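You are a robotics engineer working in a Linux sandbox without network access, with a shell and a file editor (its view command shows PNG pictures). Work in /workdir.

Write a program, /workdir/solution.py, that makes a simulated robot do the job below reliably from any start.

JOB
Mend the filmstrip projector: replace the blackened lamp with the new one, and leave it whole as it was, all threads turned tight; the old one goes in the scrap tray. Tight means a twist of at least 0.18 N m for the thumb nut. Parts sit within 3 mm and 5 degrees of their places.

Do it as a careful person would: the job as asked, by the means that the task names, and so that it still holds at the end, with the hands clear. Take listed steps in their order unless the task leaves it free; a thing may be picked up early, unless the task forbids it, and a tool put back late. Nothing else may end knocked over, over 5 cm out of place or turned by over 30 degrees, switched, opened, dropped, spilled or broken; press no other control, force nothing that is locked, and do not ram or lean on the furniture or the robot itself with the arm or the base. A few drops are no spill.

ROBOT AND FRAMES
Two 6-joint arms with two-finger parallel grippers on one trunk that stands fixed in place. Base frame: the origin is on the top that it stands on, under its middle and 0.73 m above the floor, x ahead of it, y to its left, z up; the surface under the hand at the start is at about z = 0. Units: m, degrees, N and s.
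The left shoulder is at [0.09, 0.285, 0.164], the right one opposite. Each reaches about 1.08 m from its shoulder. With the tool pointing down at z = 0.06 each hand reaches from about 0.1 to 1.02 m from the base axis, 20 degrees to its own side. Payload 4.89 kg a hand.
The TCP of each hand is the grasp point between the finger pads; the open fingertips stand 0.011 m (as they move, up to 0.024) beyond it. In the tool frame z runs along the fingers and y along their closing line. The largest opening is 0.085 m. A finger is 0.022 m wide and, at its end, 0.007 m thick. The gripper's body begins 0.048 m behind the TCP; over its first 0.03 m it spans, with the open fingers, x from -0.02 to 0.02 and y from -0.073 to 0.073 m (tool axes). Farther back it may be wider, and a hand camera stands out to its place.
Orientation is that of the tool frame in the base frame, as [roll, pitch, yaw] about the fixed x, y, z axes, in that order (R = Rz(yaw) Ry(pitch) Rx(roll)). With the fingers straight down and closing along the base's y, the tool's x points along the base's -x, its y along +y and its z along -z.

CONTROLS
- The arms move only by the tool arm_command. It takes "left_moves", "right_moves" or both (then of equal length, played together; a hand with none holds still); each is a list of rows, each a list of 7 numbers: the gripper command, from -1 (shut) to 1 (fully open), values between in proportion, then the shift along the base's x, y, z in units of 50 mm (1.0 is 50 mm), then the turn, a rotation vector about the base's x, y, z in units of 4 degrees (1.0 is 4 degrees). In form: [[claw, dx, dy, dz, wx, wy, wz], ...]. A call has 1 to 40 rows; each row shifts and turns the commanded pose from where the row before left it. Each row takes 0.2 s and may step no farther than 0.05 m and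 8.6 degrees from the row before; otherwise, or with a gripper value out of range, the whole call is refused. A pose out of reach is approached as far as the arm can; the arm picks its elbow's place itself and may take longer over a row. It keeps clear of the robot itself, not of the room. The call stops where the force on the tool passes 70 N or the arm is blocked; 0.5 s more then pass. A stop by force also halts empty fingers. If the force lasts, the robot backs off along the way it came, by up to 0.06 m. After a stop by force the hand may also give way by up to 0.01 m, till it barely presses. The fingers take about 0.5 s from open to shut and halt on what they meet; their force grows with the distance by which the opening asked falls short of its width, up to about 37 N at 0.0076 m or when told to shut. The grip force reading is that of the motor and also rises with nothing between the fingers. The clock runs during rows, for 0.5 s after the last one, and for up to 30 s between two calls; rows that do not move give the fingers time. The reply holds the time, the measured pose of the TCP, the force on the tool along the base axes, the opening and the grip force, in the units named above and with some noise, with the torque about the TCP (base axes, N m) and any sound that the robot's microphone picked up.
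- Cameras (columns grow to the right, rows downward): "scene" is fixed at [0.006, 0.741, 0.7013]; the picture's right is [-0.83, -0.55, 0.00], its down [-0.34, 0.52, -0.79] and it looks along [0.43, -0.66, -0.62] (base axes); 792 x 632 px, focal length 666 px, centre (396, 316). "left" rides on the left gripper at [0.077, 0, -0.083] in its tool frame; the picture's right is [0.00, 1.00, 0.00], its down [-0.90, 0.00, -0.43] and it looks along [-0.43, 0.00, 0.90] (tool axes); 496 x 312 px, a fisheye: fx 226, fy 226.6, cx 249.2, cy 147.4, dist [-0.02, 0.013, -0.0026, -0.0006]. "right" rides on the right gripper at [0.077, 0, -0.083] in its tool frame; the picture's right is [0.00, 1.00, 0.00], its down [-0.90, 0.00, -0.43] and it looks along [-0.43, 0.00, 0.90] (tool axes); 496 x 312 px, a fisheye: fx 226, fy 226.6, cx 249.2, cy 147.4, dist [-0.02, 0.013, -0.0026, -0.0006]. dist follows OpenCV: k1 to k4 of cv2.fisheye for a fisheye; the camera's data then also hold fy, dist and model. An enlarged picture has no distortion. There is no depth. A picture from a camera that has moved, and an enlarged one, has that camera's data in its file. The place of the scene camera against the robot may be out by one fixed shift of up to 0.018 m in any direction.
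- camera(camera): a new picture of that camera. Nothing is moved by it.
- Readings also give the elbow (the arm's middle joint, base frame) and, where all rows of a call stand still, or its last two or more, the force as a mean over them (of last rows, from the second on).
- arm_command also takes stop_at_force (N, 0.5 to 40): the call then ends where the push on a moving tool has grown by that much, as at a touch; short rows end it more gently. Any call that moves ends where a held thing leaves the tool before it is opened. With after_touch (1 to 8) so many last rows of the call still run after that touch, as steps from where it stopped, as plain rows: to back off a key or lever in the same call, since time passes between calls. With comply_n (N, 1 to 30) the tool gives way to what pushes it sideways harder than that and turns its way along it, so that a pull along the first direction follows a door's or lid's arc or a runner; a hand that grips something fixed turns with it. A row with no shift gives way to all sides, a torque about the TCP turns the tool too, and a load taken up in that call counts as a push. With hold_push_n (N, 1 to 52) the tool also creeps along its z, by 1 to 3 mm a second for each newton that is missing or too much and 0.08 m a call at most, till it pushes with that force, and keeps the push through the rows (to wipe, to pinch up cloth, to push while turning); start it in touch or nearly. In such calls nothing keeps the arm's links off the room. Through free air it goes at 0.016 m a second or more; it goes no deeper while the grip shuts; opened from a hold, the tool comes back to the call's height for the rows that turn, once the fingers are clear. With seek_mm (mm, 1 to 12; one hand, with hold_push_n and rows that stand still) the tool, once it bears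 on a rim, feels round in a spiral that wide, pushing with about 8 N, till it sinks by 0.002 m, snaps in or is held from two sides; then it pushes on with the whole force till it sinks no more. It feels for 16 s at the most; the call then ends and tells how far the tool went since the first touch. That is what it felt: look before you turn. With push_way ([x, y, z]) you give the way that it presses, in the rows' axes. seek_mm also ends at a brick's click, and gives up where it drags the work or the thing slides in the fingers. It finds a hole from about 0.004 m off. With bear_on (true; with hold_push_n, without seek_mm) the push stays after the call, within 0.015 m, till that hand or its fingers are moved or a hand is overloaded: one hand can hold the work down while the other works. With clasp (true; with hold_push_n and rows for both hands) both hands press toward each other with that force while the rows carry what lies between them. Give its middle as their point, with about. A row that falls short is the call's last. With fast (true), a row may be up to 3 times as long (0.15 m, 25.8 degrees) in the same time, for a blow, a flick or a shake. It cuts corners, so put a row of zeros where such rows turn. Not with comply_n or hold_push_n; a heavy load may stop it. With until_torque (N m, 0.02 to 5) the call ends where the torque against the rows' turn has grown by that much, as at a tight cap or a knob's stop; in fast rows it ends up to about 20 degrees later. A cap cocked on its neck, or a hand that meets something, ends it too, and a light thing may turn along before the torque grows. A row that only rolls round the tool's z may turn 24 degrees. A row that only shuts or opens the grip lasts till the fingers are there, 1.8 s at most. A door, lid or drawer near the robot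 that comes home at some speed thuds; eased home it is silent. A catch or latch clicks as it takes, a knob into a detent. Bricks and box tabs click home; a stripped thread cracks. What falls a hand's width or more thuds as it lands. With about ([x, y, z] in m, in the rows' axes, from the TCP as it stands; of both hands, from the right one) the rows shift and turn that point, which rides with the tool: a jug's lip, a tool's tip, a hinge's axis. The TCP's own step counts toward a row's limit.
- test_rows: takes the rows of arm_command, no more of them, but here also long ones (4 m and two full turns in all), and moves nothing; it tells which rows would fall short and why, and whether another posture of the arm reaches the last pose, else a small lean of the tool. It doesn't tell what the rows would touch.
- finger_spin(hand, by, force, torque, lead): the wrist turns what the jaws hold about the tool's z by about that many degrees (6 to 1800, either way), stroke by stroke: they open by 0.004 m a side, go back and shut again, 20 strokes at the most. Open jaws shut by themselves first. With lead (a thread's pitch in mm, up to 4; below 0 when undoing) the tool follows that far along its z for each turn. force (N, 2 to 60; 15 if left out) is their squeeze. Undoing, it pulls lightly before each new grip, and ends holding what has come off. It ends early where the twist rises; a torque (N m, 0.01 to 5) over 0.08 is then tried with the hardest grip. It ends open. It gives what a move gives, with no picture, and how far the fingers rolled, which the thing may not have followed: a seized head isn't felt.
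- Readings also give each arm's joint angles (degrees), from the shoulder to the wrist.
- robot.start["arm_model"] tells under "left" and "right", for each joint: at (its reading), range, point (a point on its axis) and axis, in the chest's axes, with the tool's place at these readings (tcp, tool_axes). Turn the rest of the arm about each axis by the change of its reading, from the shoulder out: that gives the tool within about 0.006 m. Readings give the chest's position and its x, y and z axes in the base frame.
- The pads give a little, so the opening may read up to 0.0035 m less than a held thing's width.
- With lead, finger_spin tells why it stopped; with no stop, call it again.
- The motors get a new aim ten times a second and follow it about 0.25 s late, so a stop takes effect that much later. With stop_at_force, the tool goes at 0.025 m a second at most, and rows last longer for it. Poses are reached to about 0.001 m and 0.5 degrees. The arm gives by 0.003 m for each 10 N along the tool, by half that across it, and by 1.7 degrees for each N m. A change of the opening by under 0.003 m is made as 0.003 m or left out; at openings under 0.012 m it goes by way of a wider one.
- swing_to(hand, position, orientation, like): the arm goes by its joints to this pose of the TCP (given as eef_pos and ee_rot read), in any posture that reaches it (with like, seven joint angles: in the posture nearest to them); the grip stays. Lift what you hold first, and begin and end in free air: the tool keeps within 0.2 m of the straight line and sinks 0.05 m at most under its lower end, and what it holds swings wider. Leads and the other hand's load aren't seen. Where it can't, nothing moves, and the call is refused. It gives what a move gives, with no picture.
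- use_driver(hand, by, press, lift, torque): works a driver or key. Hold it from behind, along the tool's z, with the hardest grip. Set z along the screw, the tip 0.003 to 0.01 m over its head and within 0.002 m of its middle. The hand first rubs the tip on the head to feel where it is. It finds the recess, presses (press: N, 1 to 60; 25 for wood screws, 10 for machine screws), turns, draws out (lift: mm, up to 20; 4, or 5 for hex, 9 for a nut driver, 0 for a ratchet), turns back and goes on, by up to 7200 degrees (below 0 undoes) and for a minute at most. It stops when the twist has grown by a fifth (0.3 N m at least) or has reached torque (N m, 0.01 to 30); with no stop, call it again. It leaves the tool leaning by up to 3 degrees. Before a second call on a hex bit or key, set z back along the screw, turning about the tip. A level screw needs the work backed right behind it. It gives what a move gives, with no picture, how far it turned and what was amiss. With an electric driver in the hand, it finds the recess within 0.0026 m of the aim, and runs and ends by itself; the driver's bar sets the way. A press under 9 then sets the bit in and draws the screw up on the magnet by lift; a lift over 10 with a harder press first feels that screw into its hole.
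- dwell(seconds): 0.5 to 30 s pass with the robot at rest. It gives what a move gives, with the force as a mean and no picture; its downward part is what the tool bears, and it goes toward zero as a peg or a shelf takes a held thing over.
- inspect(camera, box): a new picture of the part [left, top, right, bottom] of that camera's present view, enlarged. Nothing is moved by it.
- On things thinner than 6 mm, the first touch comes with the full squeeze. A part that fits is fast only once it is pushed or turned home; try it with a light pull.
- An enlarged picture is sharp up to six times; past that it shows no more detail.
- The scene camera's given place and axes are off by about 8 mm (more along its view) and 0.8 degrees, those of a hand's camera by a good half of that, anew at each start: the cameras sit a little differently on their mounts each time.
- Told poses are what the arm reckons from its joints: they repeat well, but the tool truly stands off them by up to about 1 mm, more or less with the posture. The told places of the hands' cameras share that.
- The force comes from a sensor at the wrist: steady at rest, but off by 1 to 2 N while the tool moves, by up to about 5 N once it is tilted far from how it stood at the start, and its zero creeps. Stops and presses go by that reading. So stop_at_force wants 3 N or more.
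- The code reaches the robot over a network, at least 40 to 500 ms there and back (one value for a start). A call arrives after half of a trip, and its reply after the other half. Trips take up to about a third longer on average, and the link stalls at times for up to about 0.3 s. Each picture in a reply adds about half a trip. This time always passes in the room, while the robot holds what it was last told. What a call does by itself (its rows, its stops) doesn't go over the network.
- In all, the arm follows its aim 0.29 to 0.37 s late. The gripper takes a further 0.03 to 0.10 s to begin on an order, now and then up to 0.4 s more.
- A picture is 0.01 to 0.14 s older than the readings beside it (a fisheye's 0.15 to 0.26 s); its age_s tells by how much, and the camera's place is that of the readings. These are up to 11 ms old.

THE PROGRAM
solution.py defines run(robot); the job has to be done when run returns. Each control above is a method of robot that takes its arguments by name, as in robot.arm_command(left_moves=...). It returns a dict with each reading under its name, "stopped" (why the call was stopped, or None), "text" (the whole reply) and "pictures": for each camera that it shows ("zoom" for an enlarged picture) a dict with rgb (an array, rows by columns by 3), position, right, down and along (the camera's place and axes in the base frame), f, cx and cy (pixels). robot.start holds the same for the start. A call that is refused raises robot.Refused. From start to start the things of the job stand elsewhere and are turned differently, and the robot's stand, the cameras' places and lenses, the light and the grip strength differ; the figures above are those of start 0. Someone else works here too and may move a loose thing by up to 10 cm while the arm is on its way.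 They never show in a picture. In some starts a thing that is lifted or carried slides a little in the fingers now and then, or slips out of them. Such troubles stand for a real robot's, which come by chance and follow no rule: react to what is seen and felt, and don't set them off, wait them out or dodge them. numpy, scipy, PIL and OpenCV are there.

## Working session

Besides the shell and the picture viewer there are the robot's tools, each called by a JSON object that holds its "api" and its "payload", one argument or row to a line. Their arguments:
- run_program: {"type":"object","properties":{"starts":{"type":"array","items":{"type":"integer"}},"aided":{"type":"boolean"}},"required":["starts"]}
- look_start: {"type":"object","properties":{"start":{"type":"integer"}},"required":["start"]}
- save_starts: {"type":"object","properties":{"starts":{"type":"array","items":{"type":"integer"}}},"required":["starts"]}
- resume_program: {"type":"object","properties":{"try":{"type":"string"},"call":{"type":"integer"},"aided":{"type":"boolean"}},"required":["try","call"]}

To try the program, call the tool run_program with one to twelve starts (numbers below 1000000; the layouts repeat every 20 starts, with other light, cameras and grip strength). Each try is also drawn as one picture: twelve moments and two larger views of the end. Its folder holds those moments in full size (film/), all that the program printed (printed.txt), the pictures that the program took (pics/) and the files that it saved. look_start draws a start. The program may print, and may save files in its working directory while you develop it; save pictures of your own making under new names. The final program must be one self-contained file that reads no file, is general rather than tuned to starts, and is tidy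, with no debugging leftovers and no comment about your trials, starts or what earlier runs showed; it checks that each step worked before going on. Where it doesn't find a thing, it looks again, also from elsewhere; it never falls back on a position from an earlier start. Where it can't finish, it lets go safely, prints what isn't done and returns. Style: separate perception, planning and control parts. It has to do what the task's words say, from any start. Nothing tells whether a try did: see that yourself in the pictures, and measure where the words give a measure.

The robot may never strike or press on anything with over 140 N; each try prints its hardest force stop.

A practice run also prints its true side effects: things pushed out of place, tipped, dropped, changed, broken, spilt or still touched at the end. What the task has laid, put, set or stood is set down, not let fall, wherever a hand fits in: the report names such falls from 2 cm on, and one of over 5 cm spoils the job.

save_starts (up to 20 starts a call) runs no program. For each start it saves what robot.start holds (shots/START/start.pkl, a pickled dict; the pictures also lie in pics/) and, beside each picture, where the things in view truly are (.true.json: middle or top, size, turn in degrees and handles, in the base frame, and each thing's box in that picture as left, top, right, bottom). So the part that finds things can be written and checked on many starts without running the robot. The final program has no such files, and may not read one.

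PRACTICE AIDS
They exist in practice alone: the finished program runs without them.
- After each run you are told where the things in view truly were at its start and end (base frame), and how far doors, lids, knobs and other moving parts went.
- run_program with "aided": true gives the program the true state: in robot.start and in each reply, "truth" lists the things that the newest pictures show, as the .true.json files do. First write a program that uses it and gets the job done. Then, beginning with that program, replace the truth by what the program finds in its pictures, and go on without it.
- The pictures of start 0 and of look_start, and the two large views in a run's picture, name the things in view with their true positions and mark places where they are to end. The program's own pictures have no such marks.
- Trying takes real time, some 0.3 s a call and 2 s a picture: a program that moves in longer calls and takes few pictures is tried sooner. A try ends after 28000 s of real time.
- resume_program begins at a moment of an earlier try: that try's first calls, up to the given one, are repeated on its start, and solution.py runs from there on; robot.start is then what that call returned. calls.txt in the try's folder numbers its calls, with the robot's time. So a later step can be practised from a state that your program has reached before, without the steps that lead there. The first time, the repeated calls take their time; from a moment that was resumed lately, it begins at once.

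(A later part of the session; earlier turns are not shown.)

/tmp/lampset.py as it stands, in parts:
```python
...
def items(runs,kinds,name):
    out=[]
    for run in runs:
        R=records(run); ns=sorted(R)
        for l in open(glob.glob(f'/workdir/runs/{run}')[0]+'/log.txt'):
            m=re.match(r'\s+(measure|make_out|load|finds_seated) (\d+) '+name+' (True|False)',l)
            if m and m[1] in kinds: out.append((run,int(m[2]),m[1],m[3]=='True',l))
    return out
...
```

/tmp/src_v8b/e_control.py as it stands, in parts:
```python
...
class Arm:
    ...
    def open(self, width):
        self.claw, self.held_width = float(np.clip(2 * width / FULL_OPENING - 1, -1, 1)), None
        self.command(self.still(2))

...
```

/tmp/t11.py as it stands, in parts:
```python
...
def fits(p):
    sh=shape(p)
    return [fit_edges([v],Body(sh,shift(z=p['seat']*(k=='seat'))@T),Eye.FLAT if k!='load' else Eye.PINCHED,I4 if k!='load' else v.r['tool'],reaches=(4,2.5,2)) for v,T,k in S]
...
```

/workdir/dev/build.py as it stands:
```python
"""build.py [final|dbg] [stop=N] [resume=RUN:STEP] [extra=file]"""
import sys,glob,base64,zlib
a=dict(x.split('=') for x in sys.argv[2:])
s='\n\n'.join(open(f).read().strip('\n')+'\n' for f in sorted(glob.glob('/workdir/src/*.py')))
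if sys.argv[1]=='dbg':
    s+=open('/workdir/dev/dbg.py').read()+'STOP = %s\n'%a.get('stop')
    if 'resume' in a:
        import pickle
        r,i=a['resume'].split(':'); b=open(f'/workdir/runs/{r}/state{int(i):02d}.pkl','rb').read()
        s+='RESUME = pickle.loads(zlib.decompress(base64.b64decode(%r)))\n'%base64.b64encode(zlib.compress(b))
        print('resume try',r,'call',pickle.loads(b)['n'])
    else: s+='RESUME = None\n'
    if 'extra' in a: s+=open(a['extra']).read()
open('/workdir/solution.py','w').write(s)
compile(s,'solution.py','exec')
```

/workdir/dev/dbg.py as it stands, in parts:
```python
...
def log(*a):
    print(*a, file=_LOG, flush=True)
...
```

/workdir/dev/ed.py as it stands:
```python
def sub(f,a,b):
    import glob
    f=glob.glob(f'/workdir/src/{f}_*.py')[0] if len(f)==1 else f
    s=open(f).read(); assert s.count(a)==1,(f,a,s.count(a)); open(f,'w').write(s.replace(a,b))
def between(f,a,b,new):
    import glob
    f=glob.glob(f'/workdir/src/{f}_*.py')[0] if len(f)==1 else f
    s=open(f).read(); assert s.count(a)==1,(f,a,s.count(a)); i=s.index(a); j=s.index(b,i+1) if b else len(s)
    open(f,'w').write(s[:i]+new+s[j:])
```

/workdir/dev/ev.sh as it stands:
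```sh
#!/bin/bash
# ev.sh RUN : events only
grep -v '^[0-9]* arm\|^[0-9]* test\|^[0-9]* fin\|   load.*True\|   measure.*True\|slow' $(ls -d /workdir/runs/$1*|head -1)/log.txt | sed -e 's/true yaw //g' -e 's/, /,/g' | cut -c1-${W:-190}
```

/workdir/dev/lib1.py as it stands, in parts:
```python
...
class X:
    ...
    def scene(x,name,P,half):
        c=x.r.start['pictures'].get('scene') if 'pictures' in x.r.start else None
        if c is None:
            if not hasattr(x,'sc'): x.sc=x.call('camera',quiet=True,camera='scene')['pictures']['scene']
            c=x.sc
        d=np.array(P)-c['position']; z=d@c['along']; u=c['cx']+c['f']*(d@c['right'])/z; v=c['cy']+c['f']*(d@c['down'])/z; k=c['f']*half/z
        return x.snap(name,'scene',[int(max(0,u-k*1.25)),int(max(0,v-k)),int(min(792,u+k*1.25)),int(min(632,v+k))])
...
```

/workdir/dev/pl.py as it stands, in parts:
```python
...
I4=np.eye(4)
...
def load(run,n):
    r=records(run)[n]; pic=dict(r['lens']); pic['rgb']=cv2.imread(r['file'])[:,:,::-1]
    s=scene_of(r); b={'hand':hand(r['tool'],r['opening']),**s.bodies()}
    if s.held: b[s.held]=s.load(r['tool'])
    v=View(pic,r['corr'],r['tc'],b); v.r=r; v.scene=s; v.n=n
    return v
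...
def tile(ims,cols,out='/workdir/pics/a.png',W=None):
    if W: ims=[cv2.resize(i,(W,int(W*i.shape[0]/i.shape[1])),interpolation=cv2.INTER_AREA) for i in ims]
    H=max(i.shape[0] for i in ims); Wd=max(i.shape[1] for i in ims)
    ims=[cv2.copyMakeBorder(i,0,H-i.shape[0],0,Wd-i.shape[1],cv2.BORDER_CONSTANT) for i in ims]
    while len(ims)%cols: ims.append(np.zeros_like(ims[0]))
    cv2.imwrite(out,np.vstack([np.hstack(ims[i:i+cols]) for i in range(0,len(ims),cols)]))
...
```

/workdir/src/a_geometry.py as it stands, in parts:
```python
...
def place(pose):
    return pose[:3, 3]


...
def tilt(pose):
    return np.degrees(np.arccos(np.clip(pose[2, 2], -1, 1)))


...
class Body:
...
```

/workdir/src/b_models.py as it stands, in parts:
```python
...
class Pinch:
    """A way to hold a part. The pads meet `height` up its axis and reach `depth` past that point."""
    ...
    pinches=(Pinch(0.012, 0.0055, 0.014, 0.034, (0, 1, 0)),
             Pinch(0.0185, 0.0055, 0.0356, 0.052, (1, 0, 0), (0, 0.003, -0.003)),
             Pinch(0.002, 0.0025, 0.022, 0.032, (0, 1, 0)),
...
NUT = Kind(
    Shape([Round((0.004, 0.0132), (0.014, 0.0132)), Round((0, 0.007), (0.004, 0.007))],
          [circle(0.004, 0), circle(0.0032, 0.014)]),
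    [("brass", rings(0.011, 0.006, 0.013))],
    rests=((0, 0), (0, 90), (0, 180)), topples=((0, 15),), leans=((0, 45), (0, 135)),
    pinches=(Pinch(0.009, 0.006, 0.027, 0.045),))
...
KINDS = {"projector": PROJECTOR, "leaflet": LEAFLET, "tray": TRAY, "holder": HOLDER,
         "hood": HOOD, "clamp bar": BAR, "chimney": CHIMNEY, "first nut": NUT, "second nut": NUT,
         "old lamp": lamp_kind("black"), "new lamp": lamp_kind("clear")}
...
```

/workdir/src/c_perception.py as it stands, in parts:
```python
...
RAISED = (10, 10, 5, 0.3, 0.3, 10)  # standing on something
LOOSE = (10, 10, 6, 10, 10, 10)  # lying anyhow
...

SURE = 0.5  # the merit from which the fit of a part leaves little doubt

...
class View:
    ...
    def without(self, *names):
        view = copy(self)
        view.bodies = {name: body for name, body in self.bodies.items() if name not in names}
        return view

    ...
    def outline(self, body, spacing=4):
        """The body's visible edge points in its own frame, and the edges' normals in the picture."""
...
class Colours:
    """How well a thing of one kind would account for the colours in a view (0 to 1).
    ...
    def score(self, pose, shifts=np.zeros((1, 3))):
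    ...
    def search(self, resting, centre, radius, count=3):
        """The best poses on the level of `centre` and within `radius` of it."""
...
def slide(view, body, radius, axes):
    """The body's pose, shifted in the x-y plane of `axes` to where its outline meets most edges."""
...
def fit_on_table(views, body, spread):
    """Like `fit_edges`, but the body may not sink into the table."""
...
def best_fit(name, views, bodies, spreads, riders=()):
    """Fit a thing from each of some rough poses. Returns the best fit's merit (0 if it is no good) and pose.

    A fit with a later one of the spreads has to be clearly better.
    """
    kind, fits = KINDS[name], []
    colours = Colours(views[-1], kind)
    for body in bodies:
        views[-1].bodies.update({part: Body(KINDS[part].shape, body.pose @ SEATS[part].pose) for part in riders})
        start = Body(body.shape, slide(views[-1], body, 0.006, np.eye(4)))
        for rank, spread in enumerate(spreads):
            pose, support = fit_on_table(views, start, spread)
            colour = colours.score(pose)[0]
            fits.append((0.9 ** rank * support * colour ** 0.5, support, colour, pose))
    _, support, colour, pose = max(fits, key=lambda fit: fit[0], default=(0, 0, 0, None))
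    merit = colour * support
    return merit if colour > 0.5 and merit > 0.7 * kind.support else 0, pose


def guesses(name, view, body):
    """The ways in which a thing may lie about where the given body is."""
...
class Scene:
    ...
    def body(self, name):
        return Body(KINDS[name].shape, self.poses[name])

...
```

```bash
cd /workdir; dev/ev.sh 040; ls runs | tail -3
```

```text
   finds_seated 321 clamp bar False [(0.17,26),(0.16,24),(0.14,25)]  3.3s
   finds_seated 325 clamp bar False [(0.11,23),(0.11,0),(0.1,22)]  2.4s
   find 332 clamp bar leads 4 [] 6.6s
   find 336 clamp bar leads 1 [(0.64,'(470.1 250.3 8.0) yaw 82.2 tilt 0.1','ERR [-0.9  0.3 -1. ] true ')] 0.8s
   make_out 339 clamp bar True [(0.76,2),(0.73,0),(0.64,180)] ('(471.6 250.6 0.5) yaw 82.1 tilt 0.2','ERR [ 0.7  0.6 -0.5] -8.0 tilt 0') 0.5s
   make_out 342 clamp bar True [(0.75,1),(0.74,1),(0.74,0)] ('(471.3 250.5 1.3) yaw 82.0 tilt 0.3','ERR [0.3 0.6 0.3] -8.0 tilt 0') 0.8s
== 8 take the clamp bar off after call 342 cpu 19
== 9 take the chimney off after call 342 cpu 19
   plan resume {}
== 10 put the old lamp in the scrap tray after call 364 cpu 22
== 11 fit the new lamp after call 390 cpu 24
== 12 fit the chimney after call 426 cpu 29
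== 13 fit the clamp bar after call 454 cpu 35
!! FAIL Lost the clamp bar could not be seen in place ['install','take_upright','take','_dhold','hold']
   find 475 clamp bar leads 1 [(0.71,'(480.8 258.6 8.2) yaw 76.9 tilt 0.1','ERR [-0.2 -0.4 -0.8] true ')] 0.8s
   make_out 478 clamp bar True [(0.77,2),(0.76,175),(0.75,2)] ('(481.8 259.0 0.5) yaw 76.9 tilt 0.1','ERR [ 0.8 -0.  -0.5] -13.0 tilt 0') 0.8s
   make_out 481 clamp bar True [(0.71,2),(0.69,0),(0.41,96)] ('(481.2 259.3 2.1) yaw 76.7 tilt 0.1','ERR [0.3 0.3 1.1] -13.0 tilt 0') 0.8s
038_start51
039_start42
040_start48
```

```bash
cd /workdir; n=$(grep -n '^== 13' runs/040_start48/log.txt | cut -d: -f1); tail -n +$n runs/040_start48/log.txt | head -16 | sed -e 's/head pan, tilt: \[[^]]*\] *//' | cut -c1-220; python - <<'E'
import glob,cv2
exec(open('dev/pl.py').read())
fs=[glob.glob(f'runs/039_start42/o{n}_*')[0] for n in (459,463)]+sorted(glob.glob('runs/040_start48/o46*'))[:2]
print(fs); tile([cv2.imread(f) for f in fs],4,W=480)
E
```

```text
== 13 fit the clamp bar after call 454 cpu 35
456 arm 1268.2 l [0.3295, 0.1201, 0.1728] [-180.0, 0.1, -179.3] F [0.2, 0.3, 0.4] w 0.0521  
457 arm 1270.5 l [0.3897, 0.1762, 0.1918] [-179.7, 0.1, 176.7] F [0.3, -0.5, 1.1] w 0.0521  
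459 arm 1274.3 l [0.4716, 0.2509, 0.092] [-179.7, 0.1, 171.8] F [-0.1, 0.1, 1.5] w 0.0521  
   measure 460 clamp bar True sup 0.70 (471.8 250.5 1.2) yaw 82.1 tilt 0.3 moved [ 0.5 -0.  -0.1] ERR [0.9 0.5 0.2] true yaw -8.0 tilt 0 0.1s
461 arm 1277.0 l [0.4717, 0.2498, 0.0727] [179.8, 0.0, 171.8] F [0.5, 0.3, 2.2] w 0.0521  
462 arm 1280.0 l [0.4722, 0.2509, 0.0371] [-179.7, 0.0, 172.3] F [0.5, 0.6, 0.6] w 0.0521 {'stop_at_force': 6} 
463 arm 1282.2 l [0.4728, 0.2509, 0.0404] [-179.6, 0.2, 172.3] F [-0.4, -2.1, 8.9] w 0.0  
!! FAIL Lost the clamp bar could not be seen in place ['install', 'take_upright', 'take', '_dhold', 'hold']
464 arm 1284.3 l [0.4728, 0.251, 0.0405] [-179.7, 0.0, 172.3] F [0.5, 0.7, 1.5] w 0.03  
465 arm 1287.1 l [0.4718, 0.2511, 0.093] [-179.7, 0.0, 172.3] F [0.7, 0.3, 1.0] w 0.03  
466 arm 1288.9 l [0.473, 0.251, 0.0948] [-179.7, 0.0, 172.3] F [0.3, -0.1, 0.9] w 0.03  
468 arm 1294.8 l [0.3702, 0.0006, 0.3605] [180.0, -20.0, 179.9] F [0.0, -0.1, 1.5] w 0.03  
   measure 469 leaflet True sup 0.78 (484.6 111.1 0.9) yaw -4.5 tilt 26.8 moved [0.  1.1 0. ] ERR [-29.9  -2.3  -0.4] true yaw -95.0 tilt 0 0.1s
   measure 471 first nut True sup 0.79 (214.9 54.3 0.0) yaw 31.7 tilt 0.1 moved [-1.2 -0.2  0. ] ERR [-1.1 -0.7  0. ] true yaw -59.0 tilt 0 0.0s
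473 arm 1301.8 l [0.4716, 0.2506, 0.2998] [179.8, -14.9, -179.7] F [-0.3, 0.0, 1.3] w 0.03  
['runs/039_start42/o459_make_outsecondnut.jpg', 'runs/039_start42/o463_make_outsecondnut.jpg', 'runs/040_start48/o460_clampbar.jpg', 'runs/040_start48/o469_leaflet.jpg']
```

View /workdir/pics/a.png

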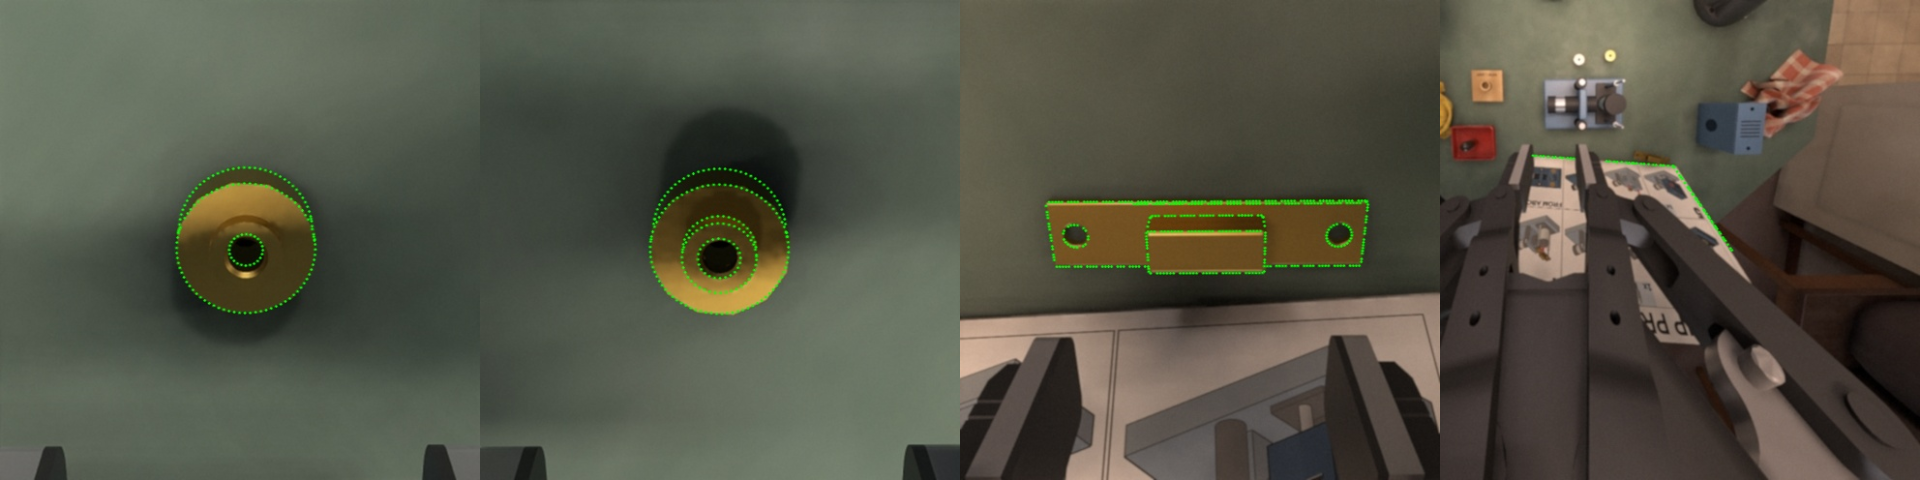

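```bash
cd /workdir; python - <<'E'
exec(open('dev/ed.py').read())
sub('b','''             Pinch(0.0185, 0.0055, 0.0356''','''             Pinch(0.012, 0.0055, 0.0356, 0.052, (1, 0, 0)),
             Pinch(0.0185, 0.0055, 0.0356''')
E
cat > /tmp/t5.py <<'E'
exec(open('dev/pl.py').read())
import re
for d in sorted(glob.glob('runs/03[5-9]_*')+glob.glob('runs/04*')):
    run=d[5:]
    if not os.path.exists(d+'/log.txt'): continue
    L=[re.match(r'   make_out (\d+) (\w+ nut) True',l) and (l,)+re.match(r'   make_out (\d+) (\w+ nut) True',l).groups() for l in open(d+'/log.txt')]
    L=[x for x in L if x]; done=0
    for a,b in zip(L,L[1:]):
        if int(b[1])-int(a[1])>12 or a[2]!=b[2] or done>=3: continue
        done+=1; name=a[2]; V=[load(run,int(x[1])).without(name) for x in (a,b)]; body=V[-1].scene.body(name); C=Colours(V[-1],NUT)
        res={}
        for g in [body,*guesses(name,V[-1],body)]:
            st=Body(g.shape,slide(V[-1],g,0.006,I4))
            for rank,sp in enumerate((RAISED,LOOSE)):
                p,s=fit_on_table(V,st,sp); k=int(round(tilt(p)/45)*45); res[k]=max(res.get(k,0),round(0.9**rank*s*float(C.score(p)[0])**.5,2))
        t=re.search(r"tilt (\d+)'\)",b[0])
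        print(run,b[1],'true',t and t.group(1),dict(sorted(res.items())),flush=True)
E
python /tmp/t5.py
```

```text
038_start42 204 true 180 {0: 0.49, 45: 0.25, 90: 0.15, 135: 0.16, 180: 0.51}
038_start43 514 true 0 {0: 0.72, 45: 0.26, 90: 0.1, 135: 0.18, 180: 0.42}
038_start43 545 true None {0: 0.16, 45: 0.18, 90: 0.09, 135: 0.18, 180: 0.63}
038_start43 572 true None {0: 0.19, 45: 0.18, 90: 0.1, 135: 0.14, 180: 0.53}
038_start45 505 true 0 {0: 0.48, 45: 0.15, 90: 0.09, 135: 0.11, 180: 0.27}
038_start45 549 true None {0: 0.16, 45: 0.16, 90: 0.1, 135: 0.12, 180: 0.43}
038_start45 585 true None {0: 0.16, 45: 0.16, 90: 0.09, 135: 0.11, 180: 0.45}
038_start49 654 true 0 {0: 0.61, 45: 0.28, 90: 0.09, 135: 0.2, 180: 0.37}
038_start51 530 true 0 {0: 0.69, 45: 0.26, 90: 0.09, 135: 0.2, 180: 0.37}
038_start51 554 true 0 {0: 0.66, 45: 0.26, 90: 0.12, 135: 0.17, 180: 0.39}
039_start42 463 true None {0: 0.18, 45: 0.19, 90: 0.13, 135: 0.18, 180: 0.53}
```

```bash
cd /workdir; python - <<'E'
exec(open('dev/ed.py').read())
sub('c','''    A fit with a later one of the spreads has to be clearly better.
''','''    The best fit has the most outline on edges, beyond what chance would put there. A fit with a later one of the
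    spreads has to be clearly better.
''')
sub('c','''            colour = colours.score(pose)[0]
            fits.append((0.9 ** rank * support * colour ** 0.5, support, colour, pose))
''','''            colour, length = colours.score(pose)[0], len(views[-1].outline(Body(body.shape, pose))[0])
            fits.append(((0.9 ** rank * support * colour ** 0.5 - CHANCE) * length, support, colour, pose))
''')
sub('c','''SURE = 0.5  # the merit''','''CHANCE = 0.25  # the support that a wrong pose finds
SURE = 0.5  # the merit''')
E
cat > /tmp/t5.py <<'E'
exec(open('dev/pl.py').read())
import re
runs=sorted(glob.glob('runs/03[5-9]_*')+glob.glob('runs/04*'))[int(sys.argv[1])::2]
for d in runs:
    run=d[5:]
    if not os.path.exists(d+'/log.txt'): continue
    L=[(l,)+m.groups() for l in open(d+'/log.txt') for m in [re.match(r'   make_out (\d+) (.*?) True',l)] if m]; done=0
    for a,b in zip(L,L[1:]):
        if int(b[1])-int(a[1])>12 or a[2]!=b[2] or done>=7: continue
        done+=1; name=a[2]; K=KINDS[name]; V=[load(run,int(x[1])).without(name) for x in (a,b)]; body=V[-1].scene.body(name); C=Colours(V[-1],K)
        F=[]
        for g in [body,*guesses(name,V[-1],body)]:
            st=Body(g.shape,slide(V[-1],g,0.006,I4))
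            for rank,sp in enumerate((RAISED,LOOSE)):
                p,s=fit_on_table(V,st,sp); q=0.9**rank*s*float(C.score(p)[0])**.5; F.append((q,(q-CHANCE)*len(V[-1].outline(Body(g.shape,p))[0]),p))
        t=re.search(r"tilt (\d+)'\)",b[0])
        o=max(F,key=lambda f:f[0]); n=max(F,key=lambda f:f[1])
        rival=lambda best,i: max([f[i]/best[i] for f in F if f[2][:3,2]@best[2][:3,2]<0.9],default=0)
        d_=norm(place(o[2])-place(n[2]))*1000
        if d_>0.5 or rival(n,1)>0.45 or 'nut' in name: print(run[4:],b[1],name,'true',t and t.group(1),'old %.0f (%.2f) new %.0f (%.2f) d %.1f'%(tilt(o[2]),rival(o,0),tilt(n[2]),rival(n,1),d_),flush=True)
        else: print('.',end='')
E
(python /tmp/t5.py 0 > /tmp/o0.txt 2>&1 & python /tmp/t5.py 1 > /tmp/o1.txt 2>&1; wait); cat /tmp/o0.txt /tmp/o1.txt
```

```text
........start42 204 second nut true 180 old 180 (0.96) new 180 (0.64) d 0.0
.................start42 463 second nut true None old 180 (0.36) new 180 (-0.14) d 0.0
............start43 514 second nut true 0 old 0 (0.58) new 0 (0.51) d 0.0
start43 545 second nut true None old 180 (0.28) new 180 (-0.14) d 0.0
start43 572 second nut true None old 180 (0.36) new 180 (-0.13) d 0.0
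...start45 505 first nut true 0 old 0 (0.55) new 0 (0.10) d 0.0
start45 549 first nut true None old 180 (0.38) new 180 (-0.33) d 0.0
start45 585 first nut true None old 180 (0.36) new 180 (-0.32) d 0.0
.......start49 654 second nut true 0 old 0 (0.61) new 0 (0.48) d 0.0
...start51 530 first nut true 0 old 0 (0.54) new 0 (0.39) d 0.0
start51 554 first nut true 0 old 0 (0.58) new 0 (0.47) d 0.0
..
```

```bash
cd /workdir; python dev/build.py dbg resume=038_start49:16
```

```text
resume try 038_start49 call 692
```

{"api": "resume_program", "payload": {
  "try": "038_start49",
  "call": 692,
  "aided": true
}}

```text
start 49: the program ran to its end; ended at 1825 s after 156 calls; force stops 0; side effects: none; picture: runs/041_start49/film.png
truly, at the start (base frame, m): filmstrip projector middle [0.33, 0.065, 0.075], turned -90.0 degrees; lamp hood middle [0.33, 0.12, 0.082], turned -90.0 degrees; new lamp middle [0.321, -0.161, 0.023], turned -37.0 degrees; thumb nut middle [0.288, 0.12, 0.141], turned -90.0 degrees; thumb nut middle [0.372, 0.12, 0.141], turned -90.0 degrees; scrap tray top [0.453, -0.178, 0.004], turned -69.0 degrees; projector leaflet middle [0.556, 0.127, 0.133], turned -93.0 degrees; scrap tray middle [0.453, -0.178, 0.011], turned -69.0 degrees; lamp holder middle [0.292, -0.186, 0.011], turned -77.0 degrees
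truly, at the end (base frame, m): filmstrip projector middle [0.329, 0.065, 0.075], turned -90.0 degrees; lamp hood middle [0.328, 0.121, 0.082], turned -89.0 degrees; thumb nut middle [0.286, 0.12, 0.141], turned 171.0 degrees; thumb nut middle [0.37, 0.121, 0.141], turned -120.0 degrees; blackened lamp middle [0.454, -0.177, 0.035], turned -90.0 degrees; scrap tray top [0.453, -0.178, 0.004], turned -69.0 degrees; projector leaflet middle [0.556, 0.127, 0.133], turned -93.0 degrees; scrap tray middle [0.453, -0.178, 0.011], turned -69.0 degrees; lamp holder middle [0.292, -0.186, 0.011], turned -77.0 degrees
The lamp is replaced and the projector is whole again.
```

```bash
cd /workdir; dev/ev.sh 041
cat > dev/plan4.py <<'E'
PLAN = {12: {5:.02, 8:.06, 12:.045}, 13: {6:.03, 9:.05, 13:.05}, 14: {4:.05, 10:.06, 15:.08}, 15: {5:.06, 11:.09, 13:.11},
        16: {8:.075, 12:.07, 16:.10}, 17: {6:.05, 7:.04, 11:.05}, 18: {9:.10, 10:.10, 15:.12}, 19: {5:.08, 8:.09, 14:.04},
        0: {6:.07, 12:.09, 16:.05}, 1: {5:.03, 9:.07, 13:.09}, 2: {8:.055, 11:.12, 15:.06}, 3: {6:.10, 10:.13, 12:.03}}
E
python dev/build.py dbg extra=dev/plan4.py; python dev/unused.py >/dev/null; rm -rf runs/03[567]_*/pics runs/038_start{40,41,44,46,47,50}/pics
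```

```text
   finds_seated 701 first nut False [(0.07,0),(0.05,0),(0.04,0)]  0.2s
   finds_seated 705 first nut False [(0.09,0),(0.08,0),(0.06,0)]  0.3s
   find 717 first nut leads 9 [(0.41,'(255.7 117.2 12.8) yaw -175.9 tilt 45.0','ERR [-0.3  0.2  0.8] true '),(0.39,'(278.3 -308.3 12.7) yaw -38.4 tilt 45.0','ERR [  22.3 -425.3    0.7]')] 15
   find 728 first nut leads 8 [(0.34,'(257.8 118.5 11.8) yaw -177.1 tilt 45.0','ERR [ 1.8  1.5 -0.2] true ')] 13.6s
   find 735 first nut leads 4 [(0.43,'(258.2 118.6 11.4) yaw -177.2 tilt 45.0','ERR [ 2.2  1.6 -0.6] true ')] 9.2s
   find 745 first nut leads 7 [(0.31,'(228.9 -354.6 11.9) yaw -36.3 tilt 45.0','ERR [ -27.1 -471.6   -0.1]')] 15.7s
   find 754 first nut leads 6 [] 9.2s
   find 763 first nut leads 6 [] 10.2s
   find 766 first nut leads 0 [] 0.2s
   find 775 first nut leads 6 [] 14.1s
   find 785 first nut leads 7 [(0.42,'(254.7 119.0 13.2) yaw -18.3 tilt 90.0','ERR [-1.3  2.   1.2] true '),(0.42,'(254.7 119.0 13.3) yaw -18.5 tilt 90.0','ERR [-1.3  2.   1.3] true ')] 15.9
   find 788 first nut leads 0 [] 0.2s
   make_out 793 first nut True [(0.79,51),(0.78,51),(0.73,51)] ('(261.4 117.0 7.9) yaw -176.5 tilt 51.0','ERR [-0.  -0.4  0.3] 28.0 tilt 51') 3.0s
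   make_out 798 first nut True [(0.5,51),(0.5,49),(0.43,45)] ('(262.0 117.2 8.2) yaw -176.3 tilt 51.0','ERR [ 0.5 -0.2  0.7] 28.0 tilt 51') 4.6s
== 16 screw the first nut tight after call 798 cpu 120
   plan resume {}
== 17 check the work after call 836 cpu 126
```

{"api": "run_program", "payload": {
  "starts": [52,53,54,55,56,57,58,59,60,61,62,63],
  "aided": true
}}

```text
start 52: the program ran to its end; ended at 2042 s after 920 calls; force stops 0; side effects: none; picture: runs/042_start52/film.png
truly, at the start (base frame, m): filmstrip projector middle [0.33, 0.065, 0.075], turned -90.0 degrees; lamp hood middle [0.33, 0.12, 0.082], turned -90.0 degrees; new lamp middle [0.279, -0.2, 0.023], turned 50.0 degrees; thumb nut middle [0.288, 0.12, 0.141], turned -90.0 degrees; thumb nut middle [0.372, 0.12, 0.141], turned -90.0 degrees; scrap tray top [0.446, -0.197, 0.004], turned -107.0 degrees; projector leaflet middle [0.575, 0.098, 0.133], turned -89.0 degrees; scrap tray middle [0.446, -0.197, 0.011], turned -107.0 degrees; lamp holder middle [0.268, -0.165, 0.011], turned -115.0 degrees
truly, at the end (base frame, m): filmstrip projector middle [0.329, 0.065, 0.075], turned -90.0 degrees; lamp hood middle [0.329, 0.121, 0.082], turned -90.0 degrees; thumb nut middle [0.287, 0.12, 0.141], turned -146.0 degrees; thumb nut middle [0.371, 0.12, 0.141], turned -115.0 degrees; blackened lamp middle [0.447, -0.196, 0.035], turned -90.0 degrees; scrap tray top [0.446, -0.197, 0.004], turned -107.0 degrees; projector leaflet middle [0.575, 0.098, 0.133], turned -89.0 degrees; lamp holder middle [0.268, -0.165, 0.011], turned -115.0 degrees; scrap tray middle [0.446, -0.197, 0.011], turned -107.0 degrees
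Trying to take the first nut off: the part slipped out of the fingers.
Trying to take the clamp bar off: the part slipped out of the fingers.
Trying to fit the chimney: the part slipped out of the fingers.
Trying to fit the chimney: the chimney could not be seen in place.
Trying to fit the clamp bar: the clamp bar could not be seen in place.
Trying to fit the clamp bar: the clamp bar did not come to rest where it should.
Trying to fit the clamp bar: the clamp bar could not be seen in place.
The lamp is replaced and the projector is whole again.

start 53: the program ran to its end; ended at 1790 s after 638 calls; force stops 0; side effects: none; picture: runs/042_start53/film.png
truly, at the start (base frame, m): filmstrip projector middle [0.33, 0.065, 0.075], turned -90.0 degrees; lamp hood middle [0.33, 0.12, 0.082], turned -90.0 degrees; new lamp middle [0.286, -0.163, 0.017], turned 76.0 degrees; thumb nut middle [0.288, 0.12, 0.141], turned -90.0 degrees; thumb nut middle [0.372, 0.12, 0.141], turned -90.0 degrees; scrap tray top [0.45, -0.205, 0.004], turned -118.0 degrees; projector leaflet middle [0.6, 0.105, 0.133], turned -90.0 degrees; scrap tray middle [0.45, -0.205, 0.011], turned -118.0 degrees; checked cloth middle [0.329, 0.577, 0.022], its own corners [[0.297, 0.488, 0.001], [0.413, 0.552, 0.001], [0.427, 0.58, 0.001], [0.192, 0.629, 0.001]], 28% lying open
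truly, at the end (base frame, m): filmstrip projector middle [0.329, 0.066, 0.075], turned -90.0 degrees; lamp hood middle [0.328, 0.121, 0.082], turned -89.0 degrees; thumb nut middle [0.287, 0.12, 0.141], turned -81.0 degrees; thumb nut middle [0.371, 0.121, 0.141], turned 24.0 degrees; blackened lamp middle [0.45, -0.205, 0.035], turned -90.0 degrees; scrap tray top [0.45, -0.205, 0.004], turned -118.0 degrees; projector leaflet middle [0.6, 0.105, 0.133], turned -90.0 degrees; scrap tray middle [0.45, -0.205, 0.011], turned -118.0 degrees; lamp holder middle [0.256, -0.214, 0.011], turned -106.0 degrees
Trying to take the second nut off: the part slipped out of the fingers.
Trying to take the chimney off: the part slipped out of the fingers.
Trying to fit the clamp bar: the part slipped out of the fingers.
The lamp is replaced and the projector is whole again.

start 54: the program ran to its end; ended at 1499 s after 532 calls; force stops 0; side effects: none; picture: runs/042_start54/film.png
truly, at the start (base frame, m): filmstrip projector middle [0.33, 0.065, 0.075], turned -90.0 degrees; lamp hood middle [0.33, 0.12, 0.082], turned -90.0 degrees; new lamp middle [0.285, -0.278, 0.013], turned 104.0 degrees; thumb nut middle [0.288, 0.12, 0.141], turned -90.0 degrees; thumb nut middle [0.372, 0.12, 0.141], turned -90.0 degrees; scrap tray top [0.452, -0.198, 0.004], turned -84.0 degrees; projector leaflet middle [0.563, 0.175, 0.133], turned -84.0 degrees; scrap tray middle [0.452, -0.198, 0.011], turned -84.0 degrees; lamp holder middle [0.296, -0.173, 0.011], turned -79.0 degrees
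truly, at the end (base frame, m): filmstrip projector middle [0.329, 0.066, 0.075], turned -90.0 degrees; lamp hood middle [0.328, 0.121, 0.082], turned -90.0 degrees; thumb nut middle [0.286, 0.121, 0.141], turned -75.0 degrees; thumb nut middle [0.37, 0.121, 0.141], turned -156.0 degrees; blackened lamp middle [0.453, -0.198, 0.035], turned -90.0 degrees; scrap tray top [0.452, -0.198, 0.004], turned -84.0 degrees; projector leaflet middle [0.563, 0.175, 0.133], turned -84.0 degrees; lamp holder middle [0.296, -0.173, 0.011], turned -79.0 degrees; scrap tray middle [0.452, -0.198, 0.011], turned -84.0 degrees
Trying to stand the new lamp up: the part slipped out of the fingers.
Trying to put the old lamp in the scrap tray: the part slipped out of the fingers.
Trying to screw the second nut tight: the part slipped out of the fingers.
The lamp is replaced and the projector is whole again.

start 55: the program ran to its end; ended at 1850 s after 716 calls; force stops 0; side effects: none; picture: runs/042_start55/film.png
truly, at the start (base frame, m): filmstrip projector middle [0.33, 0.065, 0.075], turned -90.0 degrees; lamp hood middle [0.33, 0.12, 0.082], turned -90.0 degrees; new lamp middle [0.318, -0.164, 0.012], turned 78.0 degrees; thumb nut middle [0.288, 0.12, 0.141], turned -90.0 degrees; thumb nut middle [0.372, 0.12, 0.141], turned -90.0 degrees; scrap tray top [0.418, -0.205, 0.004], turned -85.0 degrees; projector leaflet middle [0.559, 0.133, 0.133], turned -103.0 degrees; scrap tray middle [0.418, -0.205, 0.011], turned -85.0 degrees
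truly, at the end (base frame, m): filmstrip projector middle [0.329, 0.066, 0.075], turned -90.0 degrees; lamp hood middle [0.328, 0.12, 0.082], turned -90.0 degrees; thumb nut middle [0.286, 0.12, 0.141], turned -94.0 degrees; thumb nut middle [0.37, 0.121, 0.141], turned -110.0 degrees; blackened lamp middle [0.42, -0.206, 0.035], turned -90.0 degrees; scrap tray top [0.42, -0.206, 0.004], turned -86.0 degrees; projector leaflet middle [0.559, 0.133, 0.133], turned -103.0 degrees; scrap tray middle [0.42, -0.206, 0.011], turned -86.0 degrees; lamp holder middle [0.285, -0.213, 0.011], turned -98.0 degrees
Trying to stand the new lamp up: the new lamp could not be seen in place.
Trying to take the first nut off: the part slipped out of the fingers.
Trying to fit the new lamp: the part slipped out of the fingers.
Trying to fit the clamp bar: the part slipped out of the fingers.
Trying to fit the clamp bar: the clamp bar could not be seen in place.
The lamp is replaced and the projector is whole again.

start 56: the program ran to its end; ended at 2013 s after 815 calls; force stops 0; side effects: none; picture: runs/042_start56/film.png
truly, at the start (base frame, m): filmstrip projector middle [0.33, 0.065, 0.075], turned -90.0 degrees; lamp hood middle [0.33, 0.12, 0.082], turned -90.0 degrees; new lamp middle [0.307, -0.231, 0.023], turned -149.0 degrees; thumb nut middle [0.288, 0.12, 0.141], turned -90.0 degrees; thumb nut middle [0.372, 0.12, 0.141], turned -90.0 degrees; scrap tray top [0.425, -0.191, 0.004], turned -118.0 degrees; projector leaflet middle [0.578, 0.172, 0.133], turned -83.0 degrees; scrap tray middle [0.425, -0.191, 0.011], turned -118.0 degrees; checked cloth middle [0.329, 0.577, 0.022], its own corners [[0.297, 0.488, 0.001], [0.413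, 0.552, 0.001], [0.427, 0.58, 0.001], [0.192, 0.629, 0.001]], 28% lying open; lamp holder middle [0.281, -0.217, 0.011], turned -57.0 degrees
truly, at the end (base frame, m): filmstrip projector middle [0.329, 0.065, 0.075], turned -90.0 degrees; lamp hood middle [0.328, 0.121, 0.082], turned -89.0 degrees; thumb nut middle [0.286, 0.12, 0.141], turned -74.0 degrees; thumb nut middle [0.37, 0.121, 0.141], turned -114.0 degrees; blackened lamp middle [0.426, -0.19, 0.035], turned -90.0 degrees; scrap tray top [0.425, -0.191, 0.004], turned -118.0 degrees; projector leaflet middle [0.578, 0.172, 0.133], turned -83.0 degrees; scrap tray middle [0.425, -0.191, 0.011], turned -118.0 degrees; lamp holder middle [0.281, -0.217, 0.011], turned -57.0 degrees
Trying to take the clamp bar off: the part slipped out of the fingers.
Trying to fit the chimney: the part slipped out of the fingers.
Trying to fit the clamp bar: the part slipped out of the fingers.
Trying to fit the clamp bar: the clamp bar did not come to rest where it should.
Trying to fit the clamp bar: the part slipped out of the fingers.
Trying to screw the first nut tight: the part slipped out of the fingers.
The lamp is replaced and the projector is whole again.

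start 57: the program ran to its end; ended at 1553 s after 636 calls; force stops 0; side effects: none; picture: runs/042_start57/film.png
truly, at the start (base frame, m): filmstrip projector middle [0.33, 0.065, 0.075], turned -90.0 degrees; lamp hood middle [0.33, 0.12, 0.082], turned -90.0 degrees; new lamp middle [0.27, -0.204, 0.023], turned -55.0 degrees; thumb nut middle [0.288, 0.12, 0.141], turned -90.0 degrees; thumb nut middle [0.372, 0.12, 0.141], turned -90.0 degrees; scrap tray top [0.421, -0.207, 0.004], turned -84.0 degrees; projector leaflet middle [0.59, 0.058, 0.133], turned -91.0 degrees; scrap tray middle [0.421, -0.207, 0.011], turned -84.0 degrees; lamp holder middle [0.295, -0.18, 0.011], turned -119.0 degrees
truly, at the end (base frame, m): filmstrip projector middle [0.329, 0.065, 0.075], turned -89.0 degrees; lamp hood middle [0.328, 0.12, 0.082], turned -89.0 degrees; thumb nut middle [0.286, 0.12, 0.141], turned -76.0 degrees; thumb nut middle [0.37, 0.121, 0.141], turned -1.0 degrees; blackened lamp middle [0.421, -0.207, 0.035], turned -90.0 degrees; scrap tray top [0.421, -0.207, 0.004], turned -84.0 degrees; projector leaflet middle [0.59, 0.058, 0.133], turned -91.0 degrees; lamp holder middle [0.295, -0.18, 0.011], turned -119.0 degrees; scrap tray middle [0.421, -0.207, 0.011], turned -84.0 degrees
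Trying to take the second nut off: the part slipped out of the fingers.
Trying to take the hood off: the part slipped out of the fingers.
Trying to fit the new lamp: the part slipped out of the fingers.
The lamp is replaced and the projector is whole again.

start 58: the program ran to its end; ended at 1499 s after 595 calls; force stops 0; side effects: none; picture: runs/042_start58/film.png
truly, at the start (base frame, m): filmstrip projector middle [0.33, 0.065, 0.075], turned -90.0 degrees; lamp hood middle [0.33, 0.12, 0.082], turned -90.0 degrees; new lamp middle [0.299, -0.113, 0.013], turned 131.0 degrees; thumb nut middle [0.288, 0.12, 0.141], turned -90.0 degrees; thumb nut middle [0.372, 0.12, 0.141], turned -90.0 degrees; scrap tray top [0.449, -0.197, 0.004], turned -101.0 degrees; projector leaflet middle [0.573, 0.113, 0.133], turned -88.0 degrees; scrap tray middle [0.449, -0.197, 0.011], turned -101.0 degrees; lamp holder middle [0.281, -0.192, 0.011], turned -93.0 degrees
truly, at the end (base frame, m): filmstrip projector middle [0.329, 0.065, 0.075], turned -90.0 degrees; lamp hood middle [0.328, 0.12, 0.082], turned -89.0 degrees; thumb nut middle [0.287, 0.12, 0.141], turned 7.0 degrees; thumb nut middle [0.371, 0.121, 0.141], turned 11.0 degrees; blackened lamp middle [0.449, -0.198, 0.035], turned -100.0 degrees; scrap tray top [0.449, -0.197, 0.004], turned -101.0 degrees; projector leaflet middle [0.573, 0.113, 0.133], turned -88.0 degrees; lamp holder middle [0.281, -0.192, 0.011], turned -93.0 degrees; scrap tray middle [0.449, -0.197, 0.011], turned -101.0 degrees
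Trying to take the chimney off: the part slipped out of the fingers.
Trying to put the old lamp in the scrap tray: the part slipped out of the fingers.
Trying to screw the second nut tight: the part slipped out of the fingers.
Trying to screw the first nut tight: the part slipped out of the fingers.
The lamp is replaced and the projector is whole again.

start 59: the program ran to its end; ended at 2075 s after 967 calls; force stops 0; side effects: none; picture: runs/042_start59/film.png
truly, at the start (base frame, m): filmstrip projector middle [0.33, 0.065, 0.075], turned -90.0 degrees; lamp hood middle [0.33, 0.12, 0.082], turned -90.0 degrees; new lamp middle [0.294, -0.142, 0.023], turned -71.0 degrees; thumb nut middle [0.288, 0.12, 0.141], turned -90.0 degrees; thumb nut middle [0.372, 0.12, 0.141], turned -90.0 degrees; scrap tray top [0.435, -0.16, 0.004], turned -77.0 degrees; scrap tray middle [0.435, -0.16, 0.011], turned -77.0 degrees; projector leaflet middle [0.582, 0.144, 0.133], turned -96.0 degrees; lamp holder middle [0.3, -0.182, 0.011], turned -114.0 degrees; checked cloth middle [0.329, 0.577, 0.022], its own corners [[0.297, 0.488, 0.001], [0.413, 0.552, 0.001], [0.427, 0.58, 0.001], [0.192, 0.629, 0.001]], 28% lying open
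truly, at the end (base frame, m): filmstrip projector middle [0.329, 0.066, 0.075], turned -90.0 degrees; lamp hood middle [0.328, 0.121, 0.082], turned -90.0 degrees; thumb nut middle [0.287, 0.12, 0.141], turned 144.0 degrees; thumb nut middle [0.371, 0.121, 0.141], turned 154.0 degrees; blackened lamp middle [0.433, -0.172, 0.035], turned -99.0 degrees; scrap tray top [0.423, -0.207, 0.004], turned -95.0 degrees; projector leaflet middle [0.589, 0.146, 0.133], turned -94.0 degrees; lamp holder middle [0.3, -0.182, 0.011], turned -114.0 degrees; scrap tray middle [0.423, -0.207, 0.011], turned -95.0 degrees
Trying to take the first nut off: the part slipped out of the fingers.
Trying to take the clamp bar off: the part slipped out of the fingers.
Trying to fit the clamp bar: there is no free place for the clamp bar.
Trying to fit the clamp bar: there is no free place for the clamp bar.
Trying to fit the clamp bar: there is no free place for the clamp bar.
Trying to fit the clamp bar: there is no free place for the clamp bar.
Trying to fit the clamp bar: the part slipped out of the fingers.
Trying to fit the clamp bar: the clamp bar could not be seen in place.
Trying to fit the hood: the part slipped out of the fingers.
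Trying to screw the second nut tight: the second nut could not be seen in place.
Trying to check the work: the tray could not be seen in place.
Trying to check the work: the old lamp could not be seen in place.
The lamp is replaced and the projector is whole again.

start 60: the program ran to its end; ended at 1844 s after 646 calls; force stops 0; side effects: none; picture: runs/042_start60/film.png
truly, at the start (base frame, m): filmstrip projector middle [0.33, 0.065, 0.075], turned -90.0 degrees; lamp hood middle [0.33, 0.12, 0.082], turned -90.0 degrees; new lamp middle [0.183, -0.203, 0.013], turned 166.0 degrees; thumb nut middle [0.288, 0.12, 0.141], turned -90.0 degrees; thumb nut middle [0.372, 0.12, 0.141], turned -90.0 degrees; scrap tray top [0.42, -0.152, 0.004], turned -117.0 degrees; projector leaflet middle [0.556, 0.167, 0.133], turned -94.0 degrees; scrap tray middle [0.42, -0.152, 0.011], turned -117.0 degrees; lamp holder middle [0.268, -0.16, 0.011], turned -83.0 degrees; checked cloth middle [0.329, 0.577, 0.022], its own corners [[0.297, 0.488, 0.001], [0.413, 0.552, 0.001], [0.427, 0.58, 0.001], [0.192, 0.629, 0.001]], 28% lying open
truly, at the end (base frame, m): filmstrip projector middle [0.329, 0.065, 0.075], turned -90.0 degrees; lamp hood middle [0.328, 0.12, 0.082], turned -89.0 degrees; thumb nut middle [0.287, 0.12, 0.141], turned 105.0 degrees; thumb nut middle [0.371, 0.121, 0.141], turned 158.0 degrees; blackened lamp middle [0.421, -0.152, 0.035], turned -90.0 degrees; scrap tray top [0.42, -0.152, 0.004], turned -117.0 degrees; projector leaflet middle [0.556, 0.167, 0.133], turned -94.0 degrees; scrap tray middle [0.42, -0.152, 0.011], turned -117.0 degrees; lamp holder middle [0.268, -0.16, 0.011], turned -83.0 degrees
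Trying to take the second nut off: the part slipped out of the fingers.
Trying to fit the chimney: the part slipped out of the fingers.
Trying to screw the first nut tight: the part slipped out of the fingers.
The lamp is replaced and the projector is whole again.

start 61: the program ran to its end; ended at 1648 s after 566 calls; force stops 0; side effects: none; picture: runs/042_start61/film.png
truly, at the start (base frame, m): filmstrip projector middle [0.33, 0.065, 0.075], turned -90.0 degrees; lamp hood middle [0.33, 0.12, 0.082], turned -90.0 degrees; new lamp middle [0.325, -0.218, 0.023], turned 70.0 degrees; thumb nut middle [0.288, 0.12, 0.141], turned -90.0 degrees; thumb nut middle [0.372, 0.12, 0.141], turned -90.0 degrees; scrap tray top [0.458, -0.215, 0.004], turned -72.0 degrees; projector leaflet middle [0.567, 0.131, 0.133], turned -86.0 degrees; scrap tray middle [0.458, -0.215, 0.011], turned -72.0 degrees; lamp holder middle [0.304, -0.192, 0.011], turned -110.0 degrees
truly, at the end (base frame, m): filmstrip projector middle [0.329, 0.066, 0.075], turned -89.0 degrees; lamp hood middle [0.328, 0.12, 0.082], turned -89.0 degrees; thumb nut middle [0.286, 0.12, 0.141], turned -93.0 degrees; thumb nut middle [0.37, 0.121, 0.141], turned -103.0 degrees; blackened lamp middle [0.458, -0.216, 0.035], turned -90.0 degrees; scrap tray top [0.458, -0.215, 0.004], turned -72.0 degrees; projector leaflet middle [0.567, 0.131, 0.133], turned -86.0 degrees; lamp holder middle [0.304, -0.192, 0.011], turned -110.0 degrees; scrap tray middle [0.458, -0.215, 0.011], turned -72.0 degrees
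Trying to take the first nut off: the part slipped out of the fingers.
Trying to take the chimney off: the part slipped out of the fingers.
Trying to fit the clamp bar: the part slipped out of the fingers.
The lamp is replaced and the projector is whole again.

start 62: the program ran to its end; ended at 1741 s after 653 calls; force stops 0; side effects: none; picture: runs/042_start62/film.png
truly, at the start (base frame, m): filmstrip projector middle [0.33, 0.065, 0.075], turned -90.0 degrees; lamp hood middle [0.33, 0.12, 0.082], turned -90.0 degrees; new lamp middle [0.292, -0.143, 0.023], turned 153.0 degrees; thumb nut middle [0.288, 0.12, 0.141], turned -90.0 degrees; thumb nut middle [0.372, 0.12, 0.141], turned -90.0 degrees; scrap tray top [0.44, -0.173, 0.004], turned -61.0 degrees; projector leaflet middle [0.576, 0.149, 0.133], turned -98.0 degrees; scrap tray middle [0.44, -0.173, 0.011], turned -61.0 degrees; lamp holder middle [0.294, -0.185, 0.011], turned -113.0 degrees; checked cloth middle [0.329, 0.577, 0.022], its own corners [[0.297, 0.488, 0.001], [0.413, 0.552, 0.001], [0.427, 0.58, 0.001], [0.192, 0.629, 0.001]], 28% lying open
truly, at the end (base frame, m): filmstrip projector middle [0.329, 0.065, 0.075], turned -90.0 degrees; lamp hood middle [0.328, 0.121, 0.082], turned -89.0 degrees; thumb nut middle [0.286, 0.12, 0.141], turned 66.0 degrees; thumb nut middle [0.37, 0.121, 0.141], turned -122.0 degrees; blackened lamp middle [0.44, -0.173, 0.035], turned -91.0 degrees; scrap tray top [0.44, -0.173, 0.004], turned -61.0 degrees; projector leaflet middle [0.576, 0.149, 0.133], turned -98.0 degrees; scrap tray middle [0.44, -0.173, 0.011], turned -61.0 degrees; lamp holder middle [0.294, -0.185, 0.011], turned -113.0 degrees
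Trying to take the clamp bar off: the part slipped out of the fingers.
Trying to fit the new lamp: the part slipped out of the fingers.
Trying to screw the second nut tight: the part slipped out of the fingers.
The lamp is replaced and the projector is whole again.

start 63: the program ran to its end; ended at 1688 s after 664 calls; force stops 0; side effects: none; picture: runs/042_start63/film.png
truly, at the start (base frame, m): filmstrip projector middle [0.33, 0.065, 0.075], turned -90.0 degrees; lamp hood middle [0.33, 0.12, 0.082], turned -90.0 degrees; new lamp middle [0.25, -0.128, 0.013], turned -33.0 degrees; thumb nut middle [0.288, 0.12, 0.141], turned -90.0 degrees; thumb nut middle [0.372, 0.12, 0.141], turned -90.0 degrees; scrap tray top [0.435, -0.162, 0.004], turned -91.0 degrees; projector leaflet middle [0.568, 0.138, 0.133], turned -82.0 degrees; scrap tray middle [0.435, -0.162, 0.011], turned -91.0 degrees
truly, at the end (base frame, m): filmstrip projector middle [0.329, 0.065, 0.075], turned -89.0 degrees; lamp hood middle [0.329, 0.12, 0.082], turned -89.0 degrees; thumb nut middle [0.287, 0.12, 0.141], turned 100.0 degrees; thumb nut middle [0.371, 0.12, 0.141], turned -92.0 degrees; blackened lamp middle [0.438, -0.163, 0.035], turned -88.0 degrees; scrap tray top [0.435, -0.162, 0.004], turned -91.0 degrees; projector leaflet middle [0.568, 0.138, 0.133], turned -82.0 degrees; scrap tray middle [0.435, -0.162, 0.011], turned -91.0 degrees; lamp holder middle [0.296, -0.216, 0.011], turned -87.0 degrees
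Trying to take the second nut off: the part slipped out of the fingers.
Trying to put the old lamp in the scrap tray: the part slipped out of the fingers.
Trying to fit the chimney: the part slipped out of the fingers.
The lamp is replaced and the projector is whole again.
```

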